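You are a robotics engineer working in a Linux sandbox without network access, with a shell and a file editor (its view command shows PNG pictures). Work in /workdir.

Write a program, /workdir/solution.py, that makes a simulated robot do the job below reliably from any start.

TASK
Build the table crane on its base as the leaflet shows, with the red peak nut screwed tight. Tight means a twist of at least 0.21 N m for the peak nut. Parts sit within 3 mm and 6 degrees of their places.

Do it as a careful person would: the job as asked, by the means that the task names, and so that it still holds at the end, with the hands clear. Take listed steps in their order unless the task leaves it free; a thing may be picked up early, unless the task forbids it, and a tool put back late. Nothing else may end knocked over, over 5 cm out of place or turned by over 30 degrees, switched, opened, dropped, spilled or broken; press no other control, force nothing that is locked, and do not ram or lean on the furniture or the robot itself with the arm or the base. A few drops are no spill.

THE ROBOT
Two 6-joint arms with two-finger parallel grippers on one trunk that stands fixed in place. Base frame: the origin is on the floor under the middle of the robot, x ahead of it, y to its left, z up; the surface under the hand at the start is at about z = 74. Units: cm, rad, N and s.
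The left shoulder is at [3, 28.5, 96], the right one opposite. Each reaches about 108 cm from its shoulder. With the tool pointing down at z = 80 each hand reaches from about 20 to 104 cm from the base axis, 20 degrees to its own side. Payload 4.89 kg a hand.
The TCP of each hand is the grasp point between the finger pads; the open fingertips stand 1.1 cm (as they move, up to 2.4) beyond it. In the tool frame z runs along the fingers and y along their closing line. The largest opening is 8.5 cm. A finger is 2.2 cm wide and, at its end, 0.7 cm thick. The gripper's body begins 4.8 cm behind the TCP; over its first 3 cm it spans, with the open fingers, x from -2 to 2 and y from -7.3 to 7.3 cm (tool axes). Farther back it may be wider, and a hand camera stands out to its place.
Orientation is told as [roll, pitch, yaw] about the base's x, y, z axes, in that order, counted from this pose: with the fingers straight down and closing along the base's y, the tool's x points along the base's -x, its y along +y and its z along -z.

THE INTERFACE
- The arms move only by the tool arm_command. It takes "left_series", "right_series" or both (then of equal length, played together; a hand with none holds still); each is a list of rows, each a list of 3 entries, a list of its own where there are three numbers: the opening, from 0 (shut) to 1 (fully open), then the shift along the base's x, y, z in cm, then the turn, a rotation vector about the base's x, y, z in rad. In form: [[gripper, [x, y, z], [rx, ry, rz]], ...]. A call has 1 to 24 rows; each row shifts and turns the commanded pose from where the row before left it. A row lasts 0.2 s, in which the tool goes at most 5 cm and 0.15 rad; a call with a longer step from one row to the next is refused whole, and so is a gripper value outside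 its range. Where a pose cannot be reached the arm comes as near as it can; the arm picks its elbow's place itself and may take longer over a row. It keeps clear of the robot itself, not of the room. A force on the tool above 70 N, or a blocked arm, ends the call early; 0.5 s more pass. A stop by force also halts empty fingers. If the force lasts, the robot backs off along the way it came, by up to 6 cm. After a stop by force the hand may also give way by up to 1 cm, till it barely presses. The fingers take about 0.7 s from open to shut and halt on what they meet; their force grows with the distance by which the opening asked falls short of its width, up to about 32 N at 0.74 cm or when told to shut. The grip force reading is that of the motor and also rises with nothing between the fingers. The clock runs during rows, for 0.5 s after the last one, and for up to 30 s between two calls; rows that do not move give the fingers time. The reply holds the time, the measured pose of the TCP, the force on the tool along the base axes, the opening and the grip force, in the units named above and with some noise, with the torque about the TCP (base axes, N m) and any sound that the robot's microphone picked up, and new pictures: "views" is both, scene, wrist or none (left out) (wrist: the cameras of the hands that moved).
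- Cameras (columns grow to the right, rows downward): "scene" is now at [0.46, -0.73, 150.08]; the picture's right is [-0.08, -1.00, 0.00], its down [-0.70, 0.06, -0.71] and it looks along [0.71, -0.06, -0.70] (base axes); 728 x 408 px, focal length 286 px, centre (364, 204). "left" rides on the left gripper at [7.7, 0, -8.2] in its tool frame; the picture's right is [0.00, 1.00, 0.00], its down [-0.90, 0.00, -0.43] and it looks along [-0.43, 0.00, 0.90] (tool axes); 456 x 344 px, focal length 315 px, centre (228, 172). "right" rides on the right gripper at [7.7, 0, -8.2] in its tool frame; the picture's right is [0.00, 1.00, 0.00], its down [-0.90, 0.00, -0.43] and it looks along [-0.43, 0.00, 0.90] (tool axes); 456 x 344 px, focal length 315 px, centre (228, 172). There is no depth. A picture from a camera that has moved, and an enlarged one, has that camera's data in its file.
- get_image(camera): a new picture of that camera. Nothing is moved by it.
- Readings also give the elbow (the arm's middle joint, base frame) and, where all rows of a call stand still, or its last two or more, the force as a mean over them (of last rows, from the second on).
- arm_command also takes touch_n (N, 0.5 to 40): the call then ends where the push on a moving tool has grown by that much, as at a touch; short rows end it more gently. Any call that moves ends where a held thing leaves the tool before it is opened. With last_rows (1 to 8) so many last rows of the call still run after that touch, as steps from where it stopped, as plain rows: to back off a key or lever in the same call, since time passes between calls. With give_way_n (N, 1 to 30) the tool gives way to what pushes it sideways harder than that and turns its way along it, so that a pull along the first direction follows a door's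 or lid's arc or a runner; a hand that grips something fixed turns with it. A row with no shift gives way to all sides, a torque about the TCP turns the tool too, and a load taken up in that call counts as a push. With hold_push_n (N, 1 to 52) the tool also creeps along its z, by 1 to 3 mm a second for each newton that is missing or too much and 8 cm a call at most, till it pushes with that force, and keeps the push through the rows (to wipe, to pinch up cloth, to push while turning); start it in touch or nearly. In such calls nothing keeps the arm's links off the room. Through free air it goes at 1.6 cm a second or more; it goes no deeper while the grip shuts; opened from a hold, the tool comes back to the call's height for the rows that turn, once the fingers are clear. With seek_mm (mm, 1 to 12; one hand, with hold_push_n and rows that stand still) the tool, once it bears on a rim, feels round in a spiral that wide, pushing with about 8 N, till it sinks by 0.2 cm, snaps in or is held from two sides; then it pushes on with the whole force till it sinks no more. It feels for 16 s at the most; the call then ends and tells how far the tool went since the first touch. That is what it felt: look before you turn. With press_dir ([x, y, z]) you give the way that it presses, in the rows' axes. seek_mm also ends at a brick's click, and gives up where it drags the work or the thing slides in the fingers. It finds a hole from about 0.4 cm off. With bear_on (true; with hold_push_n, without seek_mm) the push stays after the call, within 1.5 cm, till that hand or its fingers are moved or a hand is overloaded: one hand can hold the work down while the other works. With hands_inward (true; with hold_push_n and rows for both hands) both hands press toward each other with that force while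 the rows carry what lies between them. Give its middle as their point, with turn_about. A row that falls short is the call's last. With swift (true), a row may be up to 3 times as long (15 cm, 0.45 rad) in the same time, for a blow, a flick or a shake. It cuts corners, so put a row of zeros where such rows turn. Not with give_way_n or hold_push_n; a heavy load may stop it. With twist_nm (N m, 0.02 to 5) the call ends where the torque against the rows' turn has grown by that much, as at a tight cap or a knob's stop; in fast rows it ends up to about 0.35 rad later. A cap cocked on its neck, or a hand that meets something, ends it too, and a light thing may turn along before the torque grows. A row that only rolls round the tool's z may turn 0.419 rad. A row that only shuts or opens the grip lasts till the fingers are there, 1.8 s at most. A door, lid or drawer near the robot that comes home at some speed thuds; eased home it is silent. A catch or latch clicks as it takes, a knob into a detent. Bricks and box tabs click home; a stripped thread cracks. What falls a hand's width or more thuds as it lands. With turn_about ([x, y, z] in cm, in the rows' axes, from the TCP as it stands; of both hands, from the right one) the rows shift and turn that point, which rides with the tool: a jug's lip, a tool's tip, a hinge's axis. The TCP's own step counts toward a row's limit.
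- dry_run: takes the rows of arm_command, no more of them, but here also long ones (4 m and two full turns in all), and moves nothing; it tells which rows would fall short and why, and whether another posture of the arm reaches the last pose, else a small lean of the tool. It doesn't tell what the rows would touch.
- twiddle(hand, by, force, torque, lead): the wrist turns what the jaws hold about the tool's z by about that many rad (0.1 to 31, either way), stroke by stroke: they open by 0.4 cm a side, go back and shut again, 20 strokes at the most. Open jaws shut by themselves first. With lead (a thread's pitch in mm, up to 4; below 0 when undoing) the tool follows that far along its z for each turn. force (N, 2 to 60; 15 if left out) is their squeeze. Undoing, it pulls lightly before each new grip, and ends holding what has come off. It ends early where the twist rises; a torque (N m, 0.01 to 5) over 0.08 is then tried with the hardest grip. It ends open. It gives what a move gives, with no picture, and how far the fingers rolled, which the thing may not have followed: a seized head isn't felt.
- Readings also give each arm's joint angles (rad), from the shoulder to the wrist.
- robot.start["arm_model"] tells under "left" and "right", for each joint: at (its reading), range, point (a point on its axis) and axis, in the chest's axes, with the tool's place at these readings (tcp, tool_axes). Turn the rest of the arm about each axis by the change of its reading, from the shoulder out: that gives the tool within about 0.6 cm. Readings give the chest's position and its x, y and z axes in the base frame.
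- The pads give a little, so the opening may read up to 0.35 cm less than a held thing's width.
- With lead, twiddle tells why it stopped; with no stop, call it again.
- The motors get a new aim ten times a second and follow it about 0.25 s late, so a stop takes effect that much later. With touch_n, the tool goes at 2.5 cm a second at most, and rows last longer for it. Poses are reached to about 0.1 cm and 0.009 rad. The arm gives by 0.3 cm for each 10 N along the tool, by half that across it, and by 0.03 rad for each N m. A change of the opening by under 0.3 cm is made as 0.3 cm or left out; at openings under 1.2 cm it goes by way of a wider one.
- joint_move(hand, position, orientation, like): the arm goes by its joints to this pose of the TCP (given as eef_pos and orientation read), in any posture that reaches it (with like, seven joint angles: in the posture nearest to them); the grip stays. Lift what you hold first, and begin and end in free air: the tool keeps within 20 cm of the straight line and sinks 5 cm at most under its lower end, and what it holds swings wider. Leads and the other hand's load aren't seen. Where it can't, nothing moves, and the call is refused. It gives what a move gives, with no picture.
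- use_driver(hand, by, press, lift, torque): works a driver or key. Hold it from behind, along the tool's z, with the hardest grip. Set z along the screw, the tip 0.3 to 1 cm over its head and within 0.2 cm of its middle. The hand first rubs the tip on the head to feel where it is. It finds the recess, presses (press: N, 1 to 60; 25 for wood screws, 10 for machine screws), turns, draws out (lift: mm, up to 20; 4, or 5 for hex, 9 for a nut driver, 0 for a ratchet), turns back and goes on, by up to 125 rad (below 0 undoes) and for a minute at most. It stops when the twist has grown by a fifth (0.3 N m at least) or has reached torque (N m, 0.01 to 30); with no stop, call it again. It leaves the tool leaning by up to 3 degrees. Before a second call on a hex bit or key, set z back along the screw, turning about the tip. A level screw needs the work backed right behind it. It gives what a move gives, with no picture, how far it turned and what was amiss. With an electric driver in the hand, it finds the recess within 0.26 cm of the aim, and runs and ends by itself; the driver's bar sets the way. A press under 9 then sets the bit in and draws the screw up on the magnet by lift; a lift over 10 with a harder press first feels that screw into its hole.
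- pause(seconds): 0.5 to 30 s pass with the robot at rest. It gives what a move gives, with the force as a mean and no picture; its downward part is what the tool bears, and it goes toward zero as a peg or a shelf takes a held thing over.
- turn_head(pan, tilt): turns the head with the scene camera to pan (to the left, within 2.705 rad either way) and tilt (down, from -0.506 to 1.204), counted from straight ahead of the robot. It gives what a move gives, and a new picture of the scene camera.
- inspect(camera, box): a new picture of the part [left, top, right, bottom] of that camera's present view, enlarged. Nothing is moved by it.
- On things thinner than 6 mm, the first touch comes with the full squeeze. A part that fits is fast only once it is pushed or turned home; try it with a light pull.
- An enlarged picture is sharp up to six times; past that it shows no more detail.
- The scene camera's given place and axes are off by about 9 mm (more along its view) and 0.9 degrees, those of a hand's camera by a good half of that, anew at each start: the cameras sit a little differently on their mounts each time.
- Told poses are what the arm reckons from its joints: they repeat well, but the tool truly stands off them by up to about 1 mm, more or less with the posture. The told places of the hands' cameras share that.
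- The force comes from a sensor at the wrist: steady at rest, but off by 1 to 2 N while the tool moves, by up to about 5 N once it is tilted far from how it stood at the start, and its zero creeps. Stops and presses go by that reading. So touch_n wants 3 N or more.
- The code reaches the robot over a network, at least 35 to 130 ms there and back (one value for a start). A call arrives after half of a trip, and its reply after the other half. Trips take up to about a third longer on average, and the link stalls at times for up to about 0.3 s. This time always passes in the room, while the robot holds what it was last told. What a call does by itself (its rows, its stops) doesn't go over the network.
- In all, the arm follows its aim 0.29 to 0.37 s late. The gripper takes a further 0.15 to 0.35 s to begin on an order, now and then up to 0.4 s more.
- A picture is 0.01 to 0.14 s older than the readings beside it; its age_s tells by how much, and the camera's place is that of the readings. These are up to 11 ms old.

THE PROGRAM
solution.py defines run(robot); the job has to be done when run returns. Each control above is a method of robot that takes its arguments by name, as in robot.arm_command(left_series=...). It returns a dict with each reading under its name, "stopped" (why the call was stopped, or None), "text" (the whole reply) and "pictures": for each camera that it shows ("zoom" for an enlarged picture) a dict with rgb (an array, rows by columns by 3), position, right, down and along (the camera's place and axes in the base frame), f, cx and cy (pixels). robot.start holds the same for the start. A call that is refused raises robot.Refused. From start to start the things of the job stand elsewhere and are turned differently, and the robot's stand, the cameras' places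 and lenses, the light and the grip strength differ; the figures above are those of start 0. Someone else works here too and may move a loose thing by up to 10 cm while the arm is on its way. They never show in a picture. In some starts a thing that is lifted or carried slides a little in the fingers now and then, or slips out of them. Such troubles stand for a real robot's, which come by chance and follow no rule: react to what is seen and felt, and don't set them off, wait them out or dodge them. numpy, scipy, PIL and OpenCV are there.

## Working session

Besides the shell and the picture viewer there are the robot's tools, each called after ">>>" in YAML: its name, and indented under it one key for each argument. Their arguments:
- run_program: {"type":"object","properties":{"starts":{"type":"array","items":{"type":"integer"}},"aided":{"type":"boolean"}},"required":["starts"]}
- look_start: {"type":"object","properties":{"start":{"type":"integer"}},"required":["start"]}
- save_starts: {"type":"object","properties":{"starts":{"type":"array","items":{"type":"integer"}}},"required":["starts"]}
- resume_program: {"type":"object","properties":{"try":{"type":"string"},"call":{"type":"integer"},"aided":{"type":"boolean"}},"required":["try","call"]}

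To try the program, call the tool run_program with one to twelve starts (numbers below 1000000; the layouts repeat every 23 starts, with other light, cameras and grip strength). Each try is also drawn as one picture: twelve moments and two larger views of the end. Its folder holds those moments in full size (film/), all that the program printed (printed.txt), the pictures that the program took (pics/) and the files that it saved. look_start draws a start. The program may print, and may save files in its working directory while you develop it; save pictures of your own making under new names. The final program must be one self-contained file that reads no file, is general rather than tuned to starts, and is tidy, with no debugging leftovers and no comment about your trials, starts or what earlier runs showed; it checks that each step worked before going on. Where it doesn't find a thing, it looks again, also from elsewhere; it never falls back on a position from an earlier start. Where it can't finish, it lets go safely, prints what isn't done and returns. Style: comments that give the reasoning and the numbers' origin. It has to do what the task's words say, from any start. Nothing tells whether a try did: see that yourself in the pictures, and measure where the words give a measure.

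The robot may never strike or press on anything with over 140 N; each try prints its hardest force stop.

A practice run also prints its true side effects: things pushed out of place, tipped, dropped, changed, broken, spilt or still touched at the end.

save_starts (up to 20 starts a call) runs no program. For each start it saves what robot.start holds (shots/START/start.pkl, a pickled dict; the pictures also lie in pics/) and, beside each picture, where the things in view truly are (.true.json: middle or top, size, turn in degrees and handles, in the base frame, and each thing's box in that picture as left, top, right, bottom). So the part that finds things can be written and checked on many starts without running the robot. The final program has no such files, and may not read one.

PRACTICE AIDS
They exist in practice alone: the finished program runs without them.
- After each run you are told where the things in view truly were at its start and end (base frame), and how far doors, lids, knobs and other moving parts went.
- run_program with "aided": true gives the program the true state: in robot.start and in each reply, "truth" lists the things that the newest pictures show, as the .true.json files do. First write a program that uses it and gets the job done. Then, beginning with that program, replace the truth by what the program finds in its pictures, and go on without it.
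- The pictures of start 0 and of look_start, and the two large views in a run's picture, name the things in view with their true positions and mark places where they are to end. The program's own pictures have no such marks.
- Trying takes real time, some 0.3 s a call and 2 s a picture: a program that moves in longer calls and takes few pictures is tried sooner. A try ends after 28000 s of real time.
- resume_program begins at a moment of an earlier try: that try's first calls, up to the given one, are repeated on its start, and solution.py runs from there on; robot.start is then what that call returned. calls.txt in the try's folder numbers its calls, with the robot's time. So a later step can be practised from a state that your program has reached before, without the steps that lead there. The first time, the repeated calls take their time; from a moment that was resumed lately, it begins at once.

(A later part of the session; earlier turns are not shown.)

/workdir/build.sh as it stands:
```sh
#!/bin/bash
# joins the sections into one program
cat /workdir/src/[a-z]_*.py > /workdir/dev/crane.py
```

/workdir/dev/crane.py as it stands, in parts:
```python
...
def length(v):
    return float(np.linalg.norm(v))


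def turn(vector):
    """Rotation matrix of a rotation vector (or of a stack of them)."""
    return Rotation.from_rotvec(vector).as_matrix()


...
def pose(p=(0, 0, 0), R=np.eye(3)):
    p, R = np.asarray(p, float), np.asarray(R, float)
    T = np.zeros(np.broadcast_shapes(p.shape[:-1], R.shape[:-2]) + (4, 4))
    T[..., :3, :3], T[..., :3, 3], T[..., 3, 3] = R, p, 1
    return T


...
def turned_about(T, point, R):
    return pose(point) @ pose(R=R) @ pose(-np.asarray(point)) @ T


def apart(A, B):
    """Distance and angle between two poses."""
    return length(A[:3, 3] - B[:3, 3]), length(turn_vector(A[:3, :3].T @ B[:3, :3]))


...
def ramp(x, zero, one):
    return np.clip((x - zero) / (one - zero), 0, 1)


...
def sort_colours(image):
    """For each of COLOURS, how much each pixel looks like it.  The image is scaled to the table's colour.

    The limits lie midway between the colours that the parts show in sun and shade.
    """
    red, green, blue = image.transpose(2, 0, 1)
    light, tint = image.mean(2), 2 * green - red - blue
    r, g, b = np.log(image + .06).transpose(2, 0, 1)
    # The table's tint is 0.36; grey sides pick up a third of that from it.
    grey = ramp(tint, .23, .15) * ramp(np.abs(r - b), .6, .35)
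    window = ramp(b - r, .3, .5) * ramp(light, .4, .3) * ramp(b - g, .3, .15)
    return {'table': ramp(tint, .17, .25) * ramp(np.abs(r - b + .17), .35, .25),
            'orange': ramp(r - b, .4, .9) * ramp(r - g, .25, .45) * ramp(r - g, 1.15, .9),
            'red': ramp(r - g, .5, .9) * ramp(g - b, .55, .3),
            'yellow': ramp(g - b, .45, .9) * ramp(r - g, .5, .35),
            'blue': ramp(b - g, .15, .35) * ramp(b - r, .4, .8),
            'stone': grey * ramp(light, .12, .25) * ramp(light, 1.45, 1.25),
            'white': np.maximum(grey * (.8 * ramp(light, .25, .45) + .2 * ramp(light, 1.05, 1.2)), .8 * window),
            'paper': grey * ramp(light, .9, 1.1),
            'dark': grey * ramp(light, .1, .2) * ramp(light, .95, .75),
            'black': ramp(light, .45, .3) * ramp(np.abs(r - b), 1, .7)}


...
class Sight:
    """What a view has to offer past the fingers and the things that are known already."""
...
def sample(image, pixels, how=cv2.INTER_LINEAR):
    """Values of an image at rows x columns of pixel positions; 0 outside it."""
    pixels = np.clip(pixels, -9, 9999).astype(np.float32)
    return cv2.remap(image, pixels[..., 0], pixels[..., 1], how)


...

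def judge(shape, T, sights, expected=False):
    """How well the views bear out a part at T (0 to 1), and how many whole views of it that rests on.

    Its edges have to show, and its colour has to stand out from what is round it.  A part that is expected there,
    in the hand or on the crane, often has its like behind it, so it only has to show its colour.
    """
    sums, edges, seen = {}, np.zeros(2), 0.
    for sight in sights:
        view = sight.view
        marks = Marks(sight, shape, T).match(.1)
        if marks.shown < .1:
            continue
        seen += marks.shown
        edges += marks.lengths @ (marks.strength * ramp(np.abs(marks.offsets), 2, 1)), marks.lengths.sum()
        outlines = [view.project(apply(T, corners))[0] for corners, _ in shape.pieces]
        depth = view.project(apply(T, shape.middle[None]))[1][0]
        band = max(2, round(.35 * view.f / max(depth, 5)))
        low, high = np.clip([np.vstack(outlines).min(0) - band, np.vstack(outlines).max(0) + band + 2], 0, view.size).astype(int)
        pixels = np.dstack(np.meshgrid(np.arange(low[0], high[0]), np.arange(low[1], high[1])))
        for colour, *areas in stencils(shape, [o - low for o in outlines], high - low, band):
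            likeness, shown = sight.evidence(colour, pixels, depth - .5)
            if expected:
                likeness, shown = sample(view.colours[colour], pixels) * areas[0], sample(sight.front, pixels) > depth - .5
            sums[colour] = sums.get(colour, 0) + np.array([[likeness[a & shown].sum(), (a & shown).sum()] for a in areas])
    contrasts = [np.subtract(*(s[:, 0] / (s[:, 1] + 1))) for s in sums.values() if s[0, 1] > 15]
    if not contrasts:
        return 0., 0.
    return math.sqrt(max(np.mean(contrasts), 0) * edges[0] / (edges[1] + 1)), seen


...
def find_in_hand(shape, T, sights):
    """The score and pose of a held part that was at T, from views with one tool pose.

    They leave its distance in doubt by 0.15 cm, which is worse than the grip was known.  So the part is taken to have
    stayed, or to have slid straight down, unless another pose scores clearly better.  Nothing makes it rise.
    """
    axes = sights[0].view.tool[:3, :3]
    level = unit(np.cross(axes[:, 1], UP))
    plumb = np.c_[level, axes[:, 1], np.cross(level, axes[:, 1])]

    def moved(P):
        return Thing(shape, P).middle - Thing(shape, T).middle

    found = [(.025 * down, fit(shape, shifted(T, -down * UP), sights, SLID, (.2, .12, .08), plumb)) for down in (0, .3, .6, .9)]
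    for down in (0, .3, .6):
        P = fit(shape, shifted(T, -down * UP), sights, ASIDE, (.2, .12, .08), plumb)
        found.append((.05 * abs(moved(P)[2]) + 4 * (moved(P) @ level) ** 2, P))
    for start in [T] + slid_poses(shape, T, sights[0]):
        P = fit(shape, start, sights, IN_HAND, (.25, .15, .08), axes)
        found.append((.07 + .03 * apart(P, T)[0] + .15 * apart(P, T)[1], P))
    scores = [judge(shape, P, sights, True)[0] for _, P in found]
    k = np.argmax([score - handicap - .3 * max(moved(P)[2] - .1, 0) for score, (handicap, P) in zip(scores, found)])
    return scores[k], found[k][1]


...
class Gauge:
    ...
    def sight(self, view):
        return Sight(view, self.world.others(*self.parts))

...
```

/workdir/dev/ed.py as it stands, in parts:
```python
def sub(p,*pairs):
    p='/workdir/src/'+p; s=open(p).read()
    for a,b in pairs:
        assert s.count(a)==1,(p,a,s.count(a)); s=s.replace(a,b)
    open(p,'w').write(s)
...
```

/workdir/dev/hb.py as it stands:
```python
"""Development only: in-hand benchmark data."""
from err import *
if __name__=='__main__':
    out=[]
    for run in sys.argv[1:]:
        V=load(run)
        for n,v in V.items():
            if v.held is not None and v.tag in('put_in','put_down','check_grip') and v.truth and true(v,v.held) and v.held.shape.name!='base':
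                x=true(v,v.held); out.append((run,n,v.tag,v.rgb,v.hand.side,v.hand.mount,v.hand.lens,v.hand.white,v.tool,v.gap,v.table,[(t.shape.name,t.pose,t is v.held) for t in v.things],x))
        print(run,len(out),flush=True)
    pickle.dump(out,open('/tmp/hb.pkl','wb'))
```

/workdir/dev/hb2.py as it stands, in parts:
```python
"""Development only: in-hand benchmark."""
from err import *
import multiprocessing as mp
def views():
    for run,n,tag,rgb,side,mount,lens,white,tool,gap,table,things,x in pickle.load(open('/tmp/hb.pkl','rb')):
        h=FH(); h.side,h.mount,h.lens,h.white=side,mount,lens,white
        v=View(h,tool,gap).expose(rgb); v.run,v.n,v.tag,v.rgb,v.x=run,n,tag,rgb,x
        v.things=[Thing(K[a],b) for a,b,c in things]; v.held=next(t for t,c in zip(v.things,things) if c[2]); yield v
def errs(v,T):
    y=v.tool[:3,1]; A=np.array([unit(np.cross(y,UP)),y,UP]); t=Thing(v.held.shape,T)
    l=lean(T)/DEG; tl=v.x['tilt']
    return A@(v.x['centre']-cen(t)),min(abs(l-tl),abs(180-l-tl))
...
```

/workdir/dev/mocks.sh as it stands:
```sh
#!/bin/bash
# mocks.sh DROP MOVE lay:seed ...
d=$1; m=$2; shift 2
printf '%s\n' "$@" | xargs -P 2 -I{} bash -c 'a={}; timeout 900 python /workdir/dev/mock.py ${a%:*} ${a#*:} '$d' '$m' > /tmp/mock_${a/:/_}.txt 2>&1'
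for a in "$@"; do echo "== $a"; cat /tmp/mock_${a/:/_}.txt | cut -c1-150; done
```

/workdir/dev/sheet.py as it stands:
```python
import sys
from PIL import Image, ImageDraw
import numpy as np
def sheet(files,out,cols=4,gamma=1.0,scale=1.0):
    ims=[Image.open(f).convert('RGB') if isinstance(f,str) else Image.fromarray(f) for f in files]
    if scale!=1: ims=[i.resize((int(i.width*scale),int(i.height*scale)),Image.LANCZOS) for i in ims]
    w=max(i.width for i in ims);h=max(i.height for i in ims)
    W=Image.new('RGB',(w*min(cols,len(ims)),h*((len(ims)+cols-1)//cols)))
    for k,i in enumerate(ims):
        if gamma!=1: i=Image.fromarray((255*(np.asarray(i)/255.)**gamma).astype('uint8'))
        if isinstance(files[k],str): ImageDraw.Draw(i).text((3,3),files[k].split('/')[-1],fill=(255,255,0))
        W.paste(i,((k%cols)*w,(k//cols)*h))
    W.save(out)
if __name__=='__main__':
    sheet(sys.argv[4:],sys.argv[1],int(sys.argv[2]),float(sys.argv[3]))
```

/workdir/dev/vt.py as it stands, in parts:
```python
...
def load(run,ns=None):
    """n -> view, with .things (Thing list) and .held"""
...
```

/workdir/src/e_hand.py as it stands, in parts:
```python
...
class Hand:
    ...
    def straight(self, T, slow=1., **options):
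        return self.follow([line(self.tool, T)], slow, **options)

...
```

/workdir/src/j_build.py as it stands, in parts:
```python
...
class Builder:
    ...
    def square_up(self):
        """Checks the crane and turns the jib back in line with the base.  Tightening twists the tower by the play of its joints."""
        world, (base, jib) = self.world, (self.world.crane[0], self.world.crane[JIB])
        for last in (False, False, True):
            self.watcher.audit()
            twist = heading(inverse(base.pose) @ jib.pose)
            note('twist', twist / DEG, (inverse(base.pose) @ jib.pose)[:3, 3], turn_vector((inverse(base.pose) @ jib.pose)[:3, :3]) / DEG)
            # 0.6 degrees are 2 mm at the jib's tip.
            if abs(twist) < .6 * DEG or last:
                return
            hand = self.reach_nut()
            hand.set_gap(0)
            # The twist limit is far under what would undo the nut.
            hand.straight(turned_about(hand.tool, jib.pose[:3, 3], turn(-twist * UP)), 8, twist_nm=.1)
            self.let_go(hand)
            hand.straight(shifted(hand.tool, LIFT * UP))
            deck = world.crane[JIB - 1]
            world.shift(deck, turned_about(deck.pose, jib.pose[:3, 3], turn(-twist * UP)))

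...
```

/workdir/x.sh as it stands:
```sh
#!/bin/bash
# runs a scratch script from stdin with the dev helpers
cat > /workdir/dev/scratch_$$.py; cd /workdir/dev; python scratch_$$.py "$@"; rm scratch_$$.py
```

```bash
cd /workdir && cp -r src keep/src_026 && python - <<'E'
import sys; sys.path.insert(0,'/workdir/dev')
from ed import *
sub('g_view.py',("""    window = ramp(b - r, .3, .5) * ramp(light, .4, .3) * ramp(b - g, .3, .15)
""","""    window = ramp(b - r, .3, .5) * ramp(light, .4, .3) * ramp(b - g, .3, .15)
    stone, black = grey * ramp(light, .12, .25) * ramp(light, 1.45, 1.25), ramp(light, .45, .3) * ramp(np.abs(r - b), 1, .7)
"""),("""            'stone': grey * ramp(light, .12, .25) * ramp(light, 1.45, 1.25),
""","""            'stone': stone,
            'held stone': np.maximum(stone, black),    # between the fingers it may lie in deep shade
"""),("""            'black': ramp(light, .45, .3) * ramp(np.abs(r - b), 1, .7)}""","""            'black': black}"""))
sub('h_search.py',("def judge(shape, T, sights, expected=False):","def judge(shape, T, sights, expected=False, held=False):"),
("""                likeness, shown = sample(view.colours[colour], pixels) * areas[0], sample(sight.front, pixels) > depth - .5
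""","""                likeness = sample(view.colours['held stone' if held and colour == 'stone' else colour], pixels) * areas[0]
                shown = sample(sight.front, pixels) > depth - .5
"""),("scores = [judge(shape, P, sights, True)[0] for _, P in found]","scores = [judge(shape, P, sights, True, True)[0] for _, P in found]"))
E
./build.sh; cd dev; sed -i "s/and v.held.shape.name!='base':/and v.held.shape.name in os.environ.get('ONLY',v.held.shape.name).split() and v.held.shape.name!='base':/; s/^from err import \*/from err import *\nimport os/" hb.py
ONLY="counterweight slab" python hb.py $(cd ../runs; ls -d 019_* 020_* 022_* 026_* 2>/dev/null | sed 's|$|/|') | tail -1
cat > hb4.py <<'E'
from hb2 import *
import crane
J=crane.judge
def job(k):
    out=[]
    for i,v in enumerate(views()):
        if i%2!=k: continue
        row=[i,v.run,v.n,v.held.shape.name,errs(v,v.held.pose)]
        for held in (False,True):
            crane.judge=lambda a,b,c,d=False,e=False: J(a,b,c,d,held)
            s,T=find_in_hand(v.held.shape,v.held.pose,[Sight(v,[t for t in v.things if t is not v.held])])
            row.append((s,*errs(v,T),apart(T,v.held.pose)))
        out.append(row)
    return out
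if __name__=='__main__':
    R=sorted(sum(mp.Pool(2).map(job,(0,1)),[]))
    for i,run,n,name,(e0,a0),A,B in R:
        if length(A[1]-B[1])>.06 or min(A[0],B[0])<.52 or length(B[1])>.25: print(run,n,name[:4],'prior',e0.round(2),'%.0f'%a0,*['| %.2f %s %.0f'%(x[0],x[1].round(2),x[2]) for x in (A,B)])
    for name in('slab','counterweight'):
        for k in (5,6):
            E=np.array([r[k][1] for r in R if r[3]==name]); S=np.array([r[k][0] for r in R if r[3]==name])
            print(name,len(E),E.mean(0).round(3),E.std(0).round(3),np.percentile(S,[0,2,10,50]).round(2),'second look',np.mean([r[k][0]<.5 or r[k][3][0]+2*r[k][3][1]>.18 for r in R if r[3]==name]).round(3))
E
time python hb4.py
```

```text
026_start53/ 302
020_start9/ 389 coun prior [ 0.01 -0.08 -0.31] 1 | 0.89 [-0.25 -0.04 -0.08] 8 | 0.89 [ 0.05 -0.09 -0.27] 1
020_start9/ 391 coun prior [ 0.02 -0.1  -0.28] 1 | 0.90 [ 0.02 -0.1  -0.25] 1 | 0.90 [ 0.02 -0.1  -0.25] 1
020_start9/ 398 coun prior [ 0.03 -0.16 -0.2 ] 1 | 0.89 [ 0.03 -0.15 -0.2 ] 1 | 0.90 [ 0.03 -0.15 -0.2 ] 1
020_start9/ 400 coun prior [ 0.09 -0.06 -0.24] 0 | 0.77 [ 0.09 -0.06 -0.23] 0 | 0.89 [ 0.16 -0.08 -0.27] 2
020_start9/ 407 coun prior [-0.01 -0.1  -0.25] 0 | 0.89 [-0.01 -0.09 -0.26] 0 | 0.90 [-0.01 -0.09 -0.26] 0
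026_start46/ 305 coun prior [ 0.13 -0.02  0.02] 1 | 0.45 [ 0.12 -0.01 -0.04] 1 | 0.69 [ 0.12 -0.01 -0.04] 1
026_start46/ 316 coun prior [ 0.04 -0.   -0.06] 0 | 0.49 [ 0.04 -0.03 -0.05] 0 | 0.73 [ 0.04 -0.03 -0.05] 0
026_start46/ 327 coun prior [ 0.01 -0.02 -0.04] 0 | 0.51 [ 0.01 -0.04 -0.04] 0 | 0.74 [ 0.01 -0.04 -0.04] 0
026_start52/ 338 coun prior [ 0.06 -0.13  0.04] 1 | 0.28 [ 0.06 -0.15 -0.04] 1 | 0.68 [ 0.05 -0.15  0.02] 1
026_start52/ 363 coun prior [ 0.01 -0.01  0.  ] 1 | 0.66 [ 0.01 -0.01  1.22] 1 | 0.84 [ 0.01 -0.01  1.22] 1
026_start52/ 365 coun prior [ 0.02  0.03 -0.08] 1 | 0.86 [-0.43  0.    1.44] 21 | 0.86 [-0.    0.   -0.08] 1
slab 169 [0.006 0.009 0.033] [0.043 0.058 0.049] [0.86 0.88 0.91 0.94] second look 0.107
slab 169 [0.006 0.009 0.033] [0.043 0.058 0.049] [0.88 0.91 0.94 0.97] second look 0.107
counterweight 133 [ 0.018 -0.013  0.031] [0.073 0.05  0.176] [0.28 0.51 0.64 0.79] second look 0.06
counterweight 133 [ 0.024 -0.013  0.018] [0.058 0.051 0.129] [0.68 0.73 0.84 0.9 ] second look 0.03
real	1m35.235s
user	3m1.351s
sys	0m1.296s
```

```bash
cd /workdir && for p in slab mast deck jib nut winch cab hook; do echo -n "$p in hand: "; grep -h "in hand $p" runs/02[026]_start*/notes.txt | awk '{print $7}' | sort -n | awk '{a[NR]=$1} END{for(i=1;i<=8;i++) printf "%s ",a[i]; print "... n",NR,"median",a[int(NR/2)]}'; done; for p in slab mast deck jib winch cab hook counterweight; do echo -n "$p seated: "; grep -h "seated $p" runs/02[026]_start*/notes.txt | awk '{print $6}' | sort -n | awk '{a[NR]=$1} END{for(i=1;i<=8;i++) printf "%s ",a[i]; print "... n",NR,"median",a[int(NR/2)]}'; done;  for p in base slab mast deck jib nut winch cab hook counterweight; do echo -n "$p built: "; grep -h "built $p" runs/02[026]_start*/notes.txt | awk '$7>.2{print $6}' | sort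 -n | awk '{a[NR]=$1} END{for(i=1;i<=8;i++) printf "%s ",a[i]; print "... n",NR,"median",a[int(NR/2)]}'; done
```

```text
slab in hand: 0.87 0.87 0.88 0.89 0.89 0.90 0.90 0.90 ... n 169 median 0.94
mast in hand: 0.79 0.80 0.80 0.81 0.82 0.82 0.82 0.82 ... n 131 median 0.87
deck in hand: 0.51 0.51 0.63 0.63 0.64 0.64 0.66 0.67 ... n 45 median 0.73
jib in hand: 0.63 0.64 0.76 0.77 0.79 0.80 0.84 0.84 ... n 51 median 0.88
nut in hand: 0.72 0.73 0.74 0.74 0.74 0.75 0.76 0.76 ... n 72 median 0.82
winch in hand: 0.78 0.78 0.78 0.78 0.79 0.79 0.79 0.80 ... n 41 median 0.82
cab in hand: 0.68 0.68 0.69 0.69 0.69 0.69 0.69 0.70 ... n 53 median 0.82
hook in hand: 0.86 0.86 0.87 0.87 0.87 0.87 0.88 0.88 ... n 54 median 0.90
slab seated: 0.88 0.90 0.90 0.92 0.93 0.93 0.93 0.93 ... n 79 median 0.97
mast seated: 0.78 0.80 0.81 0.83 0.84 0.85 0.85 0.86 ... n 60 median 0.91
deck seated: 0.74 0.74 0.75 0.75 0.77 0.78 0.78 0.79 ... n 20 median 0.80
jib seated: 0.74 0.76 0.80 0.83 0.83 0.84 0.84 0.85 ... n 20 median 0.89
winch seated: 0.67 0.69 0.70 0.70 0.71 0.71 0.72 0.72 ... n 20 median 0.73
cab seated: 0.82 0.82 0.82 0.84 0.85 0.86 0.86 0.87 ... n 20 median 0.88
hook seated: 0.86 0.87 0.89 0.89 0.90 0.91 0.91 0.91 ... n 20 median 0.92
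counterweight seated: 0.76 0.78 0.79 0.82 0.82 0.82 0.83 0.83 ... n 40 median 0.87
base built: 0.63 0.64 0.64 0.65 0.65 0.66 0.66 0.66 ... n 372 median 0.85
slab built: 0.70 0.73 0.76 0.77 0.77 0.77 0.77 0.77 ... n 140 median 0.87
mast built: 0.66 0.71 0.72 0.73 0.75 0.75 0.75 0.75 ... n 330 median 0.87
deck built: 0.41 0.43 0.53 0.55 0.57 0.58 0.58 0.58 ... n 198 median 0.77
jib built: 0.63 0.64 0.65 0.65 0.65 0.66 0.66 0.66 ... n 414 median 0.88
nut built: 0.71 0.72 0.72 0.73 0.73 0.73 0.73 0.74 ... n 166 median 0.79
winch built: 0.63 0.64 0.65 0.65 0.66 0.66 0.66 0.67 ... n 24 median 0.68
cab built: 0.83 0.83 0.84 0.84 0.85 0.86 0.87 0.87 ... n 24 median 0.90
hook built: 0.77 0.77 0.77 0.79 0.79 0.84 0.86 0.87 ... n 23 median 0.88
counterweight built: 0.79 0.79 0.79 0.80 0.80 0.80 0.81 0.81 ... n 47 median 0.83
```

```bash
cd /workdir && python - <<'E'
import sys; sys.path.insert(0,'/workdir/dev')
from ed import *
sub('j_build.py',("""            # 0.6 degrees are 2 mm at the jib's tip.
            if abs(twist) < .6 * DEG or last:
""","""            # 0.4 degrees are 1.2 mm at the jib's tip.
            if abs(twist) < .4 * DEG or last:
"""),("""            # The twist limit is far under what would undo the nut.
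            hand.straight(turned_about(hand.tool, jib.pose[:3, 3], turn(-twist * UP)), 8, twist_nm=.1)
""","""            # The pads take up 0.2 degrees.  The twist limit is far under what would undo the nut.
            back = turn(-(twist + math.copysign(.2 * DEG, twist)) * UP)
            hand.straight(turned_about(hand.tool, jib.pose[:3, 3], back), 8, twist_nm=.1)
"""))
E
grep -n "def judge" -A8 src/h_search.py; grep -n "def straight" -A12 src/e_hand.py; grep -n "def follow" -A40 src/e_hand.py; grep -n "def rows" -A30 src/e_hand.py
```

```text
47:def judge(shape, T, sights, expected=False, held=False):
48-    """How well the views bear out a part at T (0 to 1), and how many whole views of it that rests on.
49-
50-    Its edges have to show, and its colour has to stand out from what is round it.  A part that is expected there,
51-    in the hand or on the crane, often has its like behind it, so it only has to show its colour.
52-    """
53-    sums, edges, seen = {}, np.zeros(2), 0.
54-    for sight in sights:
55-        view = sight.view
85:    def straight(self, T, slow=1., **options):
86-        return self.follow([line(self.tool, T)], slow, **options)
87-
88-    @property
89-    def load(self):
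90-        return carried(self.holds.shape, self.grip) if self.holds else None
91-
92-    def set_gap(self, gap):
93-        """Sets the fingers and waits for them.  A gap of 0 grips with full force."""
94-        self.opening = min(gap / FULL_GAP, 1.)
95-        self.rows([(np.zeros(3), np.zeros(3))])
96-
97-
73:    def follow(self, legs, slow=1., **options):
74-        """Moves along the legs.  A row of rest at the end lets the arm settle on its aim."""
75-        poses = np.concatenate([row_poses(leg, slow) for leg in legs] + [legs[-1][-1:]])
76-        before = np.concatenate([legs[0][:1], poses[:-1]])
77-        rows = list(zip(poses[:, :3, 3] - before[:, :3, 3],
78-                        turn_vector(poses[:, :3, :3] @ np.swapaxes(before[:, :3, :3], 1, 2))))
79-        for part in np.array_split(np.arange(len(rows)), math.ceil(len(rows) / 24)):
80-            stopped = self.rows([rows[i] for i in part], **options)
81-            if stopped:
82-                return stopped
83-        return None
84-
85-    def straight(self, T, slow=1., **options):
86-        return self.follow([line(self.tool, T)], slow, **options)
87-
88-    @property
89-    def load(self):
90-        return carried(self.holds.shape, self.grip) if self.holds else None
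91-
92-    def set_gap(self, gap):
93-        """Sets the fingers and waits for them.  A gap of 0 grips with full force."""
94-        self.opening = min(gap / FULL_GAP, 1.)
95-        self.rows([(np.zeros(3), np.zeros(3))])
96-
97-
63:    def rows(self, rows, **options):
64-        """Runs rows of (shift, turn); tells why they were stopped, if they were."""
65-        series = [[self.opening, [float(x) for x in shift], [float(x) for x in angle]] for shift, angle in rows]
66-        reply = self.read(self.robot.arm_command(**{self.side + '_series': series}, **options))
67-        reply['stopped'] and note('stop', reply['stopped'][16:], reply[self.side + '_wrist_force'])
68-        if self.holds and (self.gap < EMPTY or 'left the tool' in (reply['stopped'] or '')):
69-            thing, self.holds = self.holds, None
70-            raise Dropped(thing)
71-        return reply['stopped']
72-
73-    def follow(self, legs, slow=1., **options):
74-        """Moves along the legs.  A row of rest at the end lets the arm settle on its aim."""
75-        poses = np.concatenate([row_poses(leg, slow) for leg in legs] + [legs[-1][-1:]])
76-        before = np.concatenate([legs[0][:1], poses[:-1]])
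77-        rows = list(zip(poses[:, :3, 3] - before[:, :3, 3],
78-                        turn_vector(poses[:, :3, :3] @ np.swapaxes(before[:, :3, :3], 1, 2))))
79-        for part in np.array_split(np.arange(len(rows)), math.ceil(len(rows) / 24)):
80-            stopped = self.rows([rows[i] for i in part], **options)
81-            if stopped:
82-                return stopped
83-        return None
84-
85-    def straight(self, T, slow=1., **options):
86-        return self.follow([line(self.tool, T)], slow, **options)
87-
88-    @property
89-    def load(self):
90-        return carried(self.holds.shape, self.grip) if self.holds else None
91-
92-    def set_gap(self, gap):
93-        """Sets the fingers and waits for them.  A gap of 0 grips with full force."""
```

```bash
cd /workdir && ./build.sh && time dev/mocks.sh 0.1 0.1 6:1 11:2 2>&1 | tail -30; cat solution.py
```

```text
== 6:1
118 198s Step 7: the mast is no longer where it was.
124 208s Step 7: the mast is no longer where it was.
223 531s Step 11: the winch is no longer where it was.
261 593s Step 12: the cab has left the fingers.
290 641s Step 13: the hook has left the fingers.
343 733s Step 15: the counterweight has left the fingers.
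383 797s The crane is built and its nut is tight.
calls 384 t 801.2500000000323 cpu 130 real 133 MB 527
MOCK 6 1 built 15 rolled 37.5
== 11:2
144 241s Step 9: the jib is no longer where it was.
188 318s Step 10: the nut has left the fingers.
264 594s Step 13: the hook is no longer where it was.
291 648s Step 14: a part beside the counterweight is no longer where it was.
336 714s The crane is built and its nut is tight.
calls 337 t 718.5500000000214 cpu 120 real 117 MB 488
MOCK 11 2 built 15 rolled 37.5
import sys; sys.path.insert(0,'/workdir/dev')
import harness
def run(robot): harness.run(robot,limit=1800)
real	2m14.804s
user	4m11.396s
sys	0m1.801s
```

>>> run_program:
  starts: [54,55,56,57,58,59,60]
  aided: true

```text
start 54: the program ran to its end; ended at 855 s after 341 calls; force stops 0; side effects: none; picture: runs/027_start54/film.png
truly, at the start (base frame, cm): crane base middle [80.7, 4.0, 75.9], turned -178.0 degrees; ballast slab middle [65.7, 33.9, 74.8], turned 16.0 degrees; ballast slab middle [65.8, -2.8, 74.8], turned 145.0 degrees; ballast slab middle [63.1, 18.7, 74.8], turned -155.0 degrees; ballast slab middle [66.1, 52.1, 74.8], turned 144.0 degrees; mast section middle [82.5, -15.3, 77.3], turned 178.0 degrees; mast section middle [100.6, -14.9, 77.3], turned 161.0 degrees; mast section middle [77.2, -35.2, 77.3], turned -151.0 degrees; slewing deck middle [71.1, -14.0, 76.7], turned -81.0 degrees; crane jib middle [93.1, 12.8, 75.1], turned -91.0 degrees; crane cab middle [75.4, -22.6, 75.5], turned 25.0 degrees; counterweight middle [76.5, 31.4, 75.5], turned 9.0 degrees; counterweight middle [77.1, 37.3, 75.5], turned 17.0 degrees; crane winch middle [88.4, 34.7, 75.5], turned 4.0 degrees; hook block middle [95.1,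 -27.7, 74.9], turned 11.0 degrees; peak nut middle [90.0, -13.1, 75.3], turned -43.0 degrees
truly, at the end (base frame, cm): crane base middle [80.7, 4.0, 75.9], turned -178.0 degrees; ballast slab middle [86.5, 4.2, 77.4], turned 3.0 degrees; ballast slab middle [74.9, 3.8, 75.8], turned -177.0 degrees; ballast slab middle [74.9, 3.8, 77.4], turned -177.0 degrees; ballast slab middle [86.5, 4.2, 75.8], turned 2.0 degrees; mast section middle [80.7, 4.0, 78.9], turned -178.0 degrees; mast section middle [80.8, 4.0, 89.7], turned -178.0 degrees; mast section middle [80.7, 4.0, 84.3], turned -178.0 degrees; slewing deck middle [80.7, 5.4, 94.5], turned -178.0 degrees; crane jib middle [77.2, 3.9, 95.2], turned -178.0 degrees; crane cab middle [80.7, 7.9, 95.6], turned 2.0 degrees; counterweight middle [91.6, 4.3, 96.0], turned 2.0 degrees; counterweight middle [89.8, 4.3, 96.0], turned 2.0 degrees; crane winch middle [86.5, 4.3, 96.0], turned 2.0 degrees; hook block middle [63.4, 3.5, 93.4], turned 102.0 degrees; peak nut middle [80.8, 4.0, 98.5], turned 180.0 degrees
42 98s Step 1: the slab is not as wide between the fingers as it should be.
340 850s The crane is built and its nut is tight.
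calls 341 t 855.1 cpu 102 real 1711 MB 493

start 55: the program ran to its end; ended at 942 s after 374 calls; force stops 0; side effects: none; picture: runs/027_start55/film.png
truly, at the start (base frame, cm): crane base middle [71.0, 4.7, 75.9], turned 107.0 degrees; ballast slab middle [91.7, 25.8, 74.8], turned 78.0 degrees; ballast slab middle [70.2, 39.6, 74.8], turned 170.0 degrees; ballast slab middle [65.9, 21.4, 74.8], turned -14.0 degrees; ballast slab middle [86.0, -0.8, 74.8], turned 169.0 degrees; mast section middle [64.3, -34.7, 77.3], turned 100.0 degrees; mast section middle [65.2, -21.3, 77.3], turned 12.0 degrees; mast section middle [78.6, -45.3, 77.3], turned 10.0 degrees; slewing deck middle [95.8, -29.5, 76.7], turned -107.0 degrees; crane jib middle [96.3, 0.8, 75.1], turned -86.0 degrees; crane cab middle [71.7, -25.6, 75.5], turned 93.0 degrees; counterweight middle [63.0, 46.6, 75.5], turned -94.0 degrees; counterweight middle [72.2, 20.3, 75.5], turned -11.0 degrees; crane winch middle [67.1, 29.8, 75.5], turned 40.0 degrees; hook block middle [73.7, -15.5, 74.9], turned -154.0 degrees; peak nut middle [98.8, -19.5, 75.3], turned -137.0 degrees
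truly, at the end (base frame, cm): crane base middle [71.0, 4.7, 75.9], turned 107.0 degrees; ballast slab middle [69.4, 10.2, 75.8], turned 107.0 degrees; ballast slab middle [69.3, 10.3, 77.4], turned 107.0 degrees; ballast slab middle [72.8, -0.8, 75.8], turned -72.0 degrees; ballast slab middle [72.8, -0.9, 77.4], turned 107.0 degrees; mast section middle [71.0, 4.6, 84.3], turned 108.0 degrees; mast section middle [71.0, 4.7, 78.9], turned 17.0 degrees; mast section middle [71.0, 4.6, 89.7], turned 18.0 degrees; slewing deck middle [72.3, 5.0, 94.5], turned 108.0 degrees; crane jib middle [70.0, 8.0, 95.2], turned 107.0 degrees; crane cab middle [74.7, 5.8, 95.6], turned -72.0 degrees; counterweight middle [74.2, -5.7, 96.0], turned 107.0 degrees; counterweight middle [73.7, -4.0, 96.0], turned 107.0 degrees; crane winch middle [72.7, -0.8, 96.0], turned -73.0 degrees; hook block middle [65.9, 21.3, 93.4], turned 6.0 degrees; peak nut middle [71.0, 4.6, 98.5], turned 25.0 degrees
86 192s Step 4: the slab has left the fingers.
166 360s Step 9: the jib has left the fingers.
373 936s The crane is built and its nut is tight.
calls 374 t 941.7 cpu 113 real 1689 MB 392

start 56: the program ran to its end; ended at 945 s after 377 calls; force stops 0; side effects: none; picture: runs/027_start56/film.png
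truly, at the start (base frame, cm): crane base middle [89.0, 5.7, 75.9], turned -175.0 degrees; ballast slab middle [68.8, 2.0, 74.8], turned -20.0 degrees; ballast slab middle [79.6, 45.7, 74.8], turned -168.0 degrees; ballast slab middle [98.3, 21.5, 74.8], turned -91.0 degrees; ballast slab middle [80.0, 26.1, 74.8], turned -175.0 degrees; mast section middle [81.0, -39.5, 77.3], turned 15.0 degrees; mast section middle [77.0, -17.0, 77.3], turned 172.0 degrees; mast section middle [70.9, -9.4, 77.3], turned 136.0 degrees; slewing deck middle [73.5, -28.9, 76.7], turned 156.0 degrees; crane jib middle [101.5, -20.8, 75.1], turned 92.0 degrees; crane cab middle [86.5, -32.2, 75.5], turned -143.0 degrees; counterweight middle [71.3, 35.9, 75.5], turned -174.0 degrees; counterweight middle [72.6, 10.0, 75.5], turned -102.0 degrees; crane winch middle [94.0, 27.9, 75.5], turned 11.0 degrees; hook block middle [87.3, -10.0, 74.9], turned -167.0 degrees; peak nut middle [92.9, -11.6, 75.3], turned -1.0 degrees
truly, at the end (base frame, cm): crane base middle [83.5, 10.1, 75.9], turned -175.0 degrees; ballast slab middle [77.7, 9.6, 75.8], turned 6.0 degrees; ballast slab middle [77.7, 9.6, 77.4], turned 6.0 degrees; ballast slab middle [89.3, 10.7, 77.4], turned -175.0 degrees; ballast slab middle [89.3, 10.7, 75.8], turned -175.0 degrees; mast section middle [83.5, 10.2, 89.7], turned 4.0 degrees; mast section middle [83.5, 10.1, 84.3], turned -176.0 degrees; mast section middle [83.5, 10.1, 78.9], turned -176.0 degrees; slewing deck middle [83.3, 11.5, 94.5], turned -175.0 degrees; crane jib middle [79.9, 9.8, 95.2], turned -175.0 degrees; crane cab middle [83.1, 14.0, 95.6], turned -175.0 degrees; counterweight middle [94.2, 11.1, 96.0], turned -175.0 degrees; counterweight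 middle [92.4, 10.9, 96.0], turned -175.0 degrees; crane winch middle [89.2, 10.6, 96.0], turned 6.0 degrees; hook block middle [66.1, 8.6, 93.4], turned -96.0 degrees; peak nut middle [83.5, 10.2, 98.5], turned -109.0 degrees
113 263s Step 5: the mast is no longer where it was.
376 939s The crane is built and its nut is tight.
calls 377 t 944.5 cpu 115 real 1771 MB 393

start 57: the program ran to its end; ended at 901 s after 373 calls; force stops 0; side effects: none; picture: runs/027_start57/film.png
truly, at the start (base frame, cm): crane base middle [77.7, -3.0, 75.9], turned -96.0 degrees; ballast slab middle [62.7, -9.1, 74.8], turned 59.0 degrees; ballast slab middle [70.9, 17.9, 74.8], turned 2.0 degrees; ballast slab middle [80.0, 20.1, 74.8], turned -60.0 degrees; ballast slab middle [65.5, 3.5, 74.8], turned 177.0 degrees; mast section middle [65.9, -19.1, 77.3], turned 25.0 degrees; mast section middle [76.2, -19.8, 77.3], turned 13.0 degrees; mast section middle [70.5, -53.2, 77.3], turned 65.0 degrees; slewing deck middle [81.0, -48.0, 76.7], turned 31.0 degrees; crane jib middle [91.9, -8.0, 75.1], turned -104.0 degrees; crane cab middle [77.5, -34.3, 75.5], turned 131.0 degrees; counterweight middle [63.0, 18.7, 75.5], turned 80.0 degrees; counterweight middle [59.6, 11.1, 75.5], turned 68.0 degrees; crane winch middle [64.5, 31.6, 75.5], turned -33.0 degrees; hook block middle [67.8, -33.9, 74.9], turned -76.0 degrees; peak nut middle [69.1, -39.9, 75.3], turned 21.0 degrees
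truly, at the end (base frame, cm): crane base middle [77.7, -3.0, 75.9], turned -96.0 degrees; ballast slab middle [77.0, -8.8, 75.8], turned 84.0 degrees; ballast slab middle [77.1, -8.7, 77.4], turned -96.0 degrees; ballast slab middle [78.4, 2.8, 75.8], turned -96.0 degrees; ballast slab middle [78.4, 2.8, 77.4], turned 84.0 degrees; mast section middle [77.7, -2.9, 89.7], turned -4.0 degrees; mast section middle [77.7, -2.9, 84.3], turned -5.0 degrees; mast section middle [77.7, -2.9, 78.9], turned 84.0 degrees; slewing deck middle [76.3, -2.9, 94.5], turned -93.0 degrees; crane jib middle [77.2, -6.5, 95.2], turned -97.0 degrees; crane cab middle [73.8, -2.7, 95.6], turned 87.0 degrees; counterweight middle [78.9, 7.7, 96.0], turned 83.0 degrees; counterweight middle [78.7, 5.9, 96.0], turned -97.0 degrees; crane winch middle [78.3, 2.7, 96.0], turned -97.0 degrees; hook block middle [75.5, -20.3, 93.4], turned -176.0 degrees; peak nut middle [77.7, -2.9, 98.5], turned -122.0 degrees
83 185s Step 4: the slab is not as wide between the fingers as it should be.
372 896s The crane is built and its nut is tight.
calls 373 t 901.4 cpu 104 real 1673 MB 396

start 58: the program ran to its end; ended at 910 s after 377 calls; force stops 0; side effects: none; picture: runs/027_start58/film.png
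truly, at the start (base frame, cm): crane base middle [76.8, 4.2, 75.9], turned -87.0 degrees; ballast slab middle [66.0, 40.9, 74.8], turned 118.0 degrees; ballast slab middle [63.3, 21.3, 74.8], turned 135.0 degrees; ballast slab middle [89.7, 32.7, 74.8], turned 40.0 degrees; ballast slab middle [63.1, 9.5, 74.8], turned 144.0 degrees; mast section middle [63.5, -7.4, 77.3], turned -129.0 degrees; mast section middle [71.8, -35.5, 77.3], turned 58.0 degrees; mast section middle [87.1, -15.8, 77.3], turned -134.0 degrees; slewing deck middle [69.7, -47.2, 76.7], turned 2.0 degrees; crane jib middle [90.9, 9.7, 75.1], turned 95.0 degrees; crane cab middle [74.3, -20.4, 75.5], turned -115.0 degrees; counterweight middle [73.4, 26.2, 75.5], turned -8.0 degrees; counterweight middle [72.1, 32.2, 75.5], turned -16.0 degrees; crane winch middle [79.8, 35.3, 75.5], turned 28.0 degrees; hook block middle [63.6, 0.3, 74.9], turned 91.0 degrees; peak nut middle [81.8, -34.6, 75.3], turned 42.0 degrees
truly, at the end (base frame, cm): crane base middle [76.8, 4.2, 75.9], turned -87.0 degrees; ballast slab middle [76.5, 9.9, 75.8], turned 93.0 degrees; ballast slab middle [77.1, -1.6, 75.8], turned 93.0 degrees; ballast slab middle [76.5, 9.9, 77.4], turned 92.0 degrees; ballast slab middle [77.1, -1.6, 77.4], turned 93.0 degrees; mast section middle [76.8, 4.2, 78.9], turned -88.0 degrees; mast section middle [76.8, 4.2, 84.3], turned 93.0 degrees; mast section middle [76.8, 4.2, 89.7], turned -177.0 degrees; slewing deck middle [75.4, 4.1, 94.5], turned -86.0 degrees; crane jib middle [76.9, 0.6, 95.2], turned -87.0 degrees; crane cab middle [72.9, 3.9, 95.6], turned -86.0 degrees; counterweight middle [76.3, 13.1, 96.0], turned -87.0 degrees; counterweight middle [76.2, 14.9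, 96.0], turned -88.0 degrees; crane winch middle [76.5, 9.9, 96.0], turned -87.0 degrees; hook block middle [77.5, -13.4, 93.4], turned -167.0 degrees; peak nut middle [76.7, 4.2, 98.5], turned -135.0 degrees
376 904s The crane is built and its nut is tight.
calls 377 t 909.7 cpu 103 real 1821 MB 396

start 59: the program ran to its end; ended at 816 s after 343 calls; force stops 0; side effects: none; picture: runs/027_start59/film.png
truly, at the start (base frame, cm): crane base middle [75.8, -5.2, 75.9], turned 178.0 degrees; ballast slab middle [70.0, 9.4, 74.8], turned 23.0 degrees; ballast slab middle [71.3, 19.6, 74.8], turned 99.0 degrees; ballast slab middle [61.5, -5.7, 74.8], turned -157.0 degrees; ballast slab middle [68.6, 38.5, 74.8], turned 46.0 degrees; mast section middle [84.3, -19.5, 77.3], turned 69.0 degrees; mast section middle [95.4, -17.1, 77.3], turned -30.0 degrees; mast section middle [70.6, -19.6, 77.3], turned -98.0 degrees; slewing deck middle [72.6, -43.0, 76.7], turned 39.0 degrees; crane jib middle [94.4, 5.2, 75.1], turned -77.0 degrees; crane cab middle [95.1, -28.8, 75.5], turned 25.0 degrees; counterweight middle [82.6, 18.5, 75.5], turned -146.0 degrees; counterweight middle [82.4, 26.0, 75.5], turned -127.0 degrees; crane winch middle [76.9, 14.3, 75.5], turned -2.0 degrees; hook block middle [61.5, -41.9, 74.9], turned -64.0 degrees; peak nut middle [90.6, -38.4, 75.3], turned -141.0 degrees
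truly, at the end (base frame, cm): crane base middle [75.8, -5.2, 75.9], turned 178.0 degrees; ballast slab middle [70.0, -5.0, 77.4], turned -2.0 degrees; ballast slab middle [70.0, -5.0, 75.8], turned -2.0 degrees; ballast slab middle [81.6, -5.3, 75.8], turned 179.0 degrees; ballast slab middle [81.6, -5.4, 77.4], turned -2.0 degrees; mast section middle [75.8, -5.1, 84.3], turned 89.0 degrees; mast section middle [75.8, -5.1, 89.7], turned -91.0 degrees; mast section middle [75.8, -5.2, 78.9], turned -92.0 degrees; slewing deck middle [75.8, -3.8, 94.5], turned 180.0 degrees; crane jib middle [72.2, -5.0, 95.2], turned 178.0 degrees; crane cab middle [75.8, -1.3, 95.6], turned 0.0 degrees; counterweight middle [86.5, -5.6, 96.0], turned 178.0 degrees; counterweight middle [84.7, -5.4, 96.0], turned 179.0 degrees; crane winch middle [81.5, -5.3, 96.0], turned -2.0 degrees; hook block middle [58.3, -4.5, 93.4], turned 98.0 degrees; peak nut middle [75.8, -5.1, 98.5], turned 157.0 degrees
342 810s The crane is built and its nut is tight.
calls 343 t 816.1 cpu 90 real 1545 MB 392

start 60: the program ran to its end; ended at 881 s after 414 calls; force stops 0; side effects: crane peak on the floor; picture: runs/027_start60/film.png
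truly, at the start (base frame, cm): crane base middle [79.9, 10.7, 75.9], turned 178.0 degrees; ballast slab middle [78.1, 43.3, 74.8], turned -130.0 degrees; ballast slab middle [74.2, 23.5, 74.8], turned 54.0 degrees; ballast slab middle [89.6, 39.0, 74.8], turned -43.0 degrees; ballast slab middle [73.8, 31.3, 74.8], turned -88.0 degrees; mast section middle [87.3, -6.2, 77.3], turned -12.0 degrees; mast section middle [91.3, -28.4, 77.3], turned 175.0 degrees; mast section middle [79.7, -31.4, 77.3], turned -180.0 degrees; slewing deck middle [73.7, -14.5, 76.7], turned -48.0 degrees; crane jib middle [99.1, 8.0, 75.1], turned 93.0 degrees; crane cab middle [98.1, -17.4, 75.5], turned 39.0 degrees; counterweight middle [66.2, 26.7, 75.5], turned 146.0 degrees; counterweight middle [85.0, 23.6, 75.5], turned -40.0 degrees; crane winch middle [68.2, 45.8, 75.5], turned -153.0 degrees; hook block middle [64.0, 4.2, 74.9], turned -42.0 degrees; peak nut middle [67.2, -30.4, 75.3], turned 158.0 degrees
truly, at the end (base frame, cm): crane base middle [79.9, 10.7, 75.9], turned 178.0 degrees; ballast slab middle [85.7, 10.5, 77.4], turned 177.0 degrees; ballast slab middle [85.7, 10.4, 75.8], turned -2.0 degrees; ballast slab middle [74.1, 10.9, 77.4], turned 178.0 degrees; ballast slab middle [74.1, 10.9, 75.8], turned 178.0 degrees; mast section middle [79.9, 10.7, 89.7], turned -1.0 degrees; mast section middle [79.9, 10.7, 84.3], turned 179.0 degrees; mast section middle [79.9, 10.7, 78.9], turned 178.0 degrees; slewing deck middle [79.9, 12.0, 94.5], turned 179.0 degrees; crane jib middle [76.3, 10.7, 95.1], turned 180.0 degrees; crane cab middle [98.1, -17.4, 75.5], turned 39.0 degrees; counterweight middle [66.2, 26.7, 75.5], turned 146.0 degrees; counterweight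 middle [85.0, 23.6, 75.5], turned -40.0 degrees; crane winch middle [68.2, 45.8, 75.5], turned -153.0 degrees; hook block middle [64.0, 4.2, 74.9], turned -42.0 degrees; peak nut middle [47.9, -23.4, 1.3], turned 136.0 degrees
82 189s Step 4: the slab has left the fingers.
192 419s Step 10: the nut has left the fingers.
237 509s Step 10: the nut is nowhere to be seen.
281 599s Step 10: the nut is nowhere to be seen.
325 690s Step 10: the nut is nowhere to be seen.
369 782s Step 10: the nut is nowhere to be seen.
413 873s Gave up: step 10 went wrong too often. Not built in: nut, winch, cab, hook, counterweight, counterweight. The nut is not tight.
calls 414 t 880.9 cpu 127 real 1303 MB 606
```

```bash
cd /workdir; awk '$1>=165 && $1<=200' runs/027_start60/notes.txt | cut -c1-170; ./x.sh <<'E'
from vt import *
L=rec.load('027_start60/'); n=0
for name,k,r,tag in L[1:]:
    if name=='note': continue
    n+=1
    if 168<=n<=198:
        side='left' if 'left_series' in k or k.get('camera')=='left' else 'right'
        x=[t for t in r.get('truth') or [] if t['name']=='peak nut']
        rows=k.get(side+'_series')
        print(n,name,side,'%.1f'%r.get('t',0),r.get(side+'_eef_pos'),np.round(r.get(side+'_orientation',[0]),2),r.get(side+'_finger_gap'),rows and len(rows),(r.get('stopped') or '')[:70],x and (x[0]['centre'],x[0]['tilt']),r.get('sound') or '')
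        if n==192: print(np.array([x[1] for x in rows]).round(1).tolist()); print(r['text'][-300:])
E
```

```text
165   364  587 above [-0.00 -0.08 3.91]
166   367  595 stop 0 (left hand): the force on the tool changed by  [0.40 -0.20 0.40]
166   367  595 push [0.02 -0.06 3.28]
170   372  606 built deck 0.49 0.48 [-0.05 -0.02 -0.01] [0.10 -0.15 -0.49]
170   372  607 in hand jib 0.71 [0.01 0.02 -0.01] [0.25 -0.41 -0.25] 3.04
172   374  611 built deck 0.51 0.96 [-0.07 -0.02 -0.02] [0.16 -0.37 -0.25]
172   374  612 in hand jib 0.73 [-0.00 0.02 0.02] [0.55 0.01 -0.30] 3.04
173   376  615 above [0.09 0.02 3.93]
174   379  622 stop 1 (left hand): the force on the tool changed by  [0.10 -0.30 -0.10]
174   379  622 push [0.06 -0.01 3.28]
178   384  630 built deck 0.48 0.46 [0.01 -0.02 0.02] [-0.14 0.21 -0.16]
178   384  631 in hand jib 0.72 [-0.01 0.00 0.00] [0.06 -0.12 -0.08] 3.04
180   386  636 built deck 0.50 0.93 [-0.00 -0.02 -0.00] [-0.08 0.04 -0.21]
180   386  637 in hand jib 0.75 [-0.01 -0.01 0.01] [0.04 0.02 0.01] 3.04
181   388  640 above [0.03 0.01 3.86]
183   396  665 stop 5 (left hand): the force on the tool changed by  [0.30 -0.60 0.00]
183   396  665 push [0.00 -0.03 0.10]
186   399  673 built deck 0.80 0.73 [-0.04 0.05 0.00] [-0.08 -0.01 -0.71]
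186   399  673 rival 0.76 0 0.60
186   399  673 seated jib 0.76 0.60 [0.20 0.01 0.06] [0.25 -0.55 0.25]
186   399  679 move right nut False 2.42 60.00 40.41 
189   412  693 refit nut 0.91 [0.08 0.01]
190   415  697 at pick None [0.02 0.03 0.02]
191   417  699 gap 2.79 2.78
192   419  703 stop  (right hand): the held thing left the tool; the [-1.30 0.20 0.70]
192   419  703 !! Step 10: the nut has left the fingers.
168 arm_command left 370.8 [78.39, 10.66, 101.19] [ 0.01 -0.7   0.01] 3.04 2  ([67.2, -30.4, 75.3], 100) 
169 arm_command left 372.0 [78.36, 10.76, 102.16] [ 0.01 -0.7   0.01] 3.04 2  ([67.2, -30.4, 75.3], 100) 
170 get_image left 0.0 None [0] None None  ([67.2, -30.4, 75.3], 100) 
171 arm_command left 374.1 [78.49, 10.63, 101.14] [ 0.03 -0.69 -0.01] 3.04 2  ([67.2, -30.4, 75.3], 100) 
172 get_image left 0.0 None [0] None None  ([67.2, -30.4, 75.3], 100) 
173 arm_command left 376.3 [78.7, 10.72, 101.2] [ 0.03 -0.69 -0.  ] 3.04 2  ([67.2, -30.4, 75.3], 100) 
174 arm_command left 379.1 [78.67, 10.69, 100.55] [ 0.04 -0.7  -0.01] 3.04 16 stopped in row 11 (left hand): the force on the tool changed by as muc ([67.2, -30.4, 75.3], 100) 
175 arm_command left 381.6 [78.72, 10.69, 101.53] [ 0.04 -0.69 -0.01] 3.04 9  ([67.2, -30.4, 75.3], 100) 
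176 arm_command left 382.8 [78.55, 10.73, 101.19] [ 0.04 -0.69 -0.01] 3.04 2  ([67.2, -30.4, 75.3], 100) 
177 arm_command left 384.0 [78.44, 10.73, 102.17] [ 0.04 -0.7  -0.01] 3.04 2  ([67.2, -30.4, 75.3], 100) 
178 get_image left 0.0 None [0] None None  ([67.2, -30.4, 75.3], 100) 
179 arm_command left 386.1 [78.3, 10.7, 101.16] [ 0.04 -0.69 -0.01] 3.04 2  ([67.2, -30.4, 75.3], 100) 
180 get_image left 0.0 None [0] None None  ([67.2, -30.4, 75.3], 100) 
181 arm_command left 388.2 [78.32, 10.71, 101.13] [ 0.04 -0.69 -0.01] 3.04 2  ([67.2, -30.4, 75.3], 100) 
182 arm_command left 392.1 [78.31, 10.71, 98.87] [ 0.04 -0.69 -0.01] 3.04 16  ([67.2, -30.4, 75.3], 100) 
183 arm_command left 395.7 [78.29, 10.67, 97.37] [ 0.04 -0.69 -0.01] 3.04 15 stopped in row 15 (left hand): the force on the tool changed by as muc ([67.2, -30.4, 75.3], 100) 
184 arm_command left 397.0 [78.29, 10.67, 97.37] [ 0.04 -0.69 -0.01] 4.24 1  ([67.2, -30.4, 75.3], 100) 
185 arm_command left 399.0 [78.27, 10.69, 103.33] [ 0.04 -0.69 -0.01] 4.24 6  ([67.2, -30.4, 75.3], 100) 
186 get_image left 0.0 None [0] None None  ([67.2, -30.4, 75.3], 100) 
187 arm_command left 408.8 [42.06, 48.1, 108.06] [0.   0.   0.54] 4.24 14  ([67.2, -30.4, 75.3], 100) 
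188 arm_command right 411.8 [66.69, -30.41, 82.82] [ 0.   -0.71 -0.39] 3.76 11  ([67.2, -30.4, 75.3], 100) 
189 get_image right 0.0 None [0] None None  ([67.2, -30.4, 75.3], 100) 
190 arm_command right 415.2 [66.73, -30.28, 76.87] [-0.   -0.7  -0.39] 3.76 6  ([67.2, -30.4, 75.3], 100) 
191 arm_command right 416.6 [66.73, -30.28, 76.88] [-0.   -0.7  -0.39] 2.79 1  ([67.2, -30.4, 75.3], 100) 
192 arm_command right 418.9 [69.15, -25.41, 80.04] [ 0.07 -0.01 -0.3 ] 0.0 20 stopped in row 9 (right hand): the held thing left the tool; the comma ([63.5, -19.5, 75.3], 100) 
[[0.0, 0.0, 1.2], [0.0, 0.0, 1.2], [0.2, 0.5, 0.1], [0.6, 1.2, 0.2], [0.5, 1.0, 0.1], [0.4, 0.8, 0.1], [0.4, 0.7, 0.1], [0.3, 0.7, 0.1], [0.3, 0.6, 0.1], [0.3, 0.6, 0.1], [0.3, 0.6, 0.1], [0.3, 0.6, 0.1], [0.4, 0.7, 0.1], [0.4, 0.8, 0.1], [0.5, 0.9, 0.1], [0.6, 1.2, 0.2], [0.2, 0.5, 0.1], [0.0, 0.0, -1.0], [0.0, 0.0, -1.0], [0.0, 0.0, 0.0]]
right joints allow a turn about the tool's z of: [2.618, -3.316]
chest position: [-0.0, -0.01, 95.98]
chest axes: [[1.0, 0.0, 0.0], [0.0, 1.0, 0.0], [0.0, 0.0, 1.0]]
head pan, tilt: [0.035, 0.763]
stopped in row 9 (right hand): the held thing left the tool; the commanded pose is now the measured one
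193 arm_command right 421.4 [63.0, -25.64, 101.25] [-0.    0.    0.05] 8.52 8  ([47.9, -23.4, 1.3], 100) 
194 get_image right 0.0 None [0] None None  ([47.9, -23.4, 1.3], 100) 
195 arm_command right 425.4 [69.9, -19.33, 101.25] [-0.   -0.01 -1.74] 8.52 16  ([47.9, -23.4, 1.3], 100) 
196 get_image right 0.0 None [0] None None  ([47.9, -23.4, 1.3], 100) 
197 arm_command right 429.8 [70.64, -26.38, 103.26] [0.   0.   0.19] 8.52 15  ([47.9, -23.4, 1.3], 100) 
198 arm_command right 433.4 [71.2, -32.44, 104.95] [0.   0.   1.85] 8.52 14  ([47.9, -23.4, 1.3], 100) 
```

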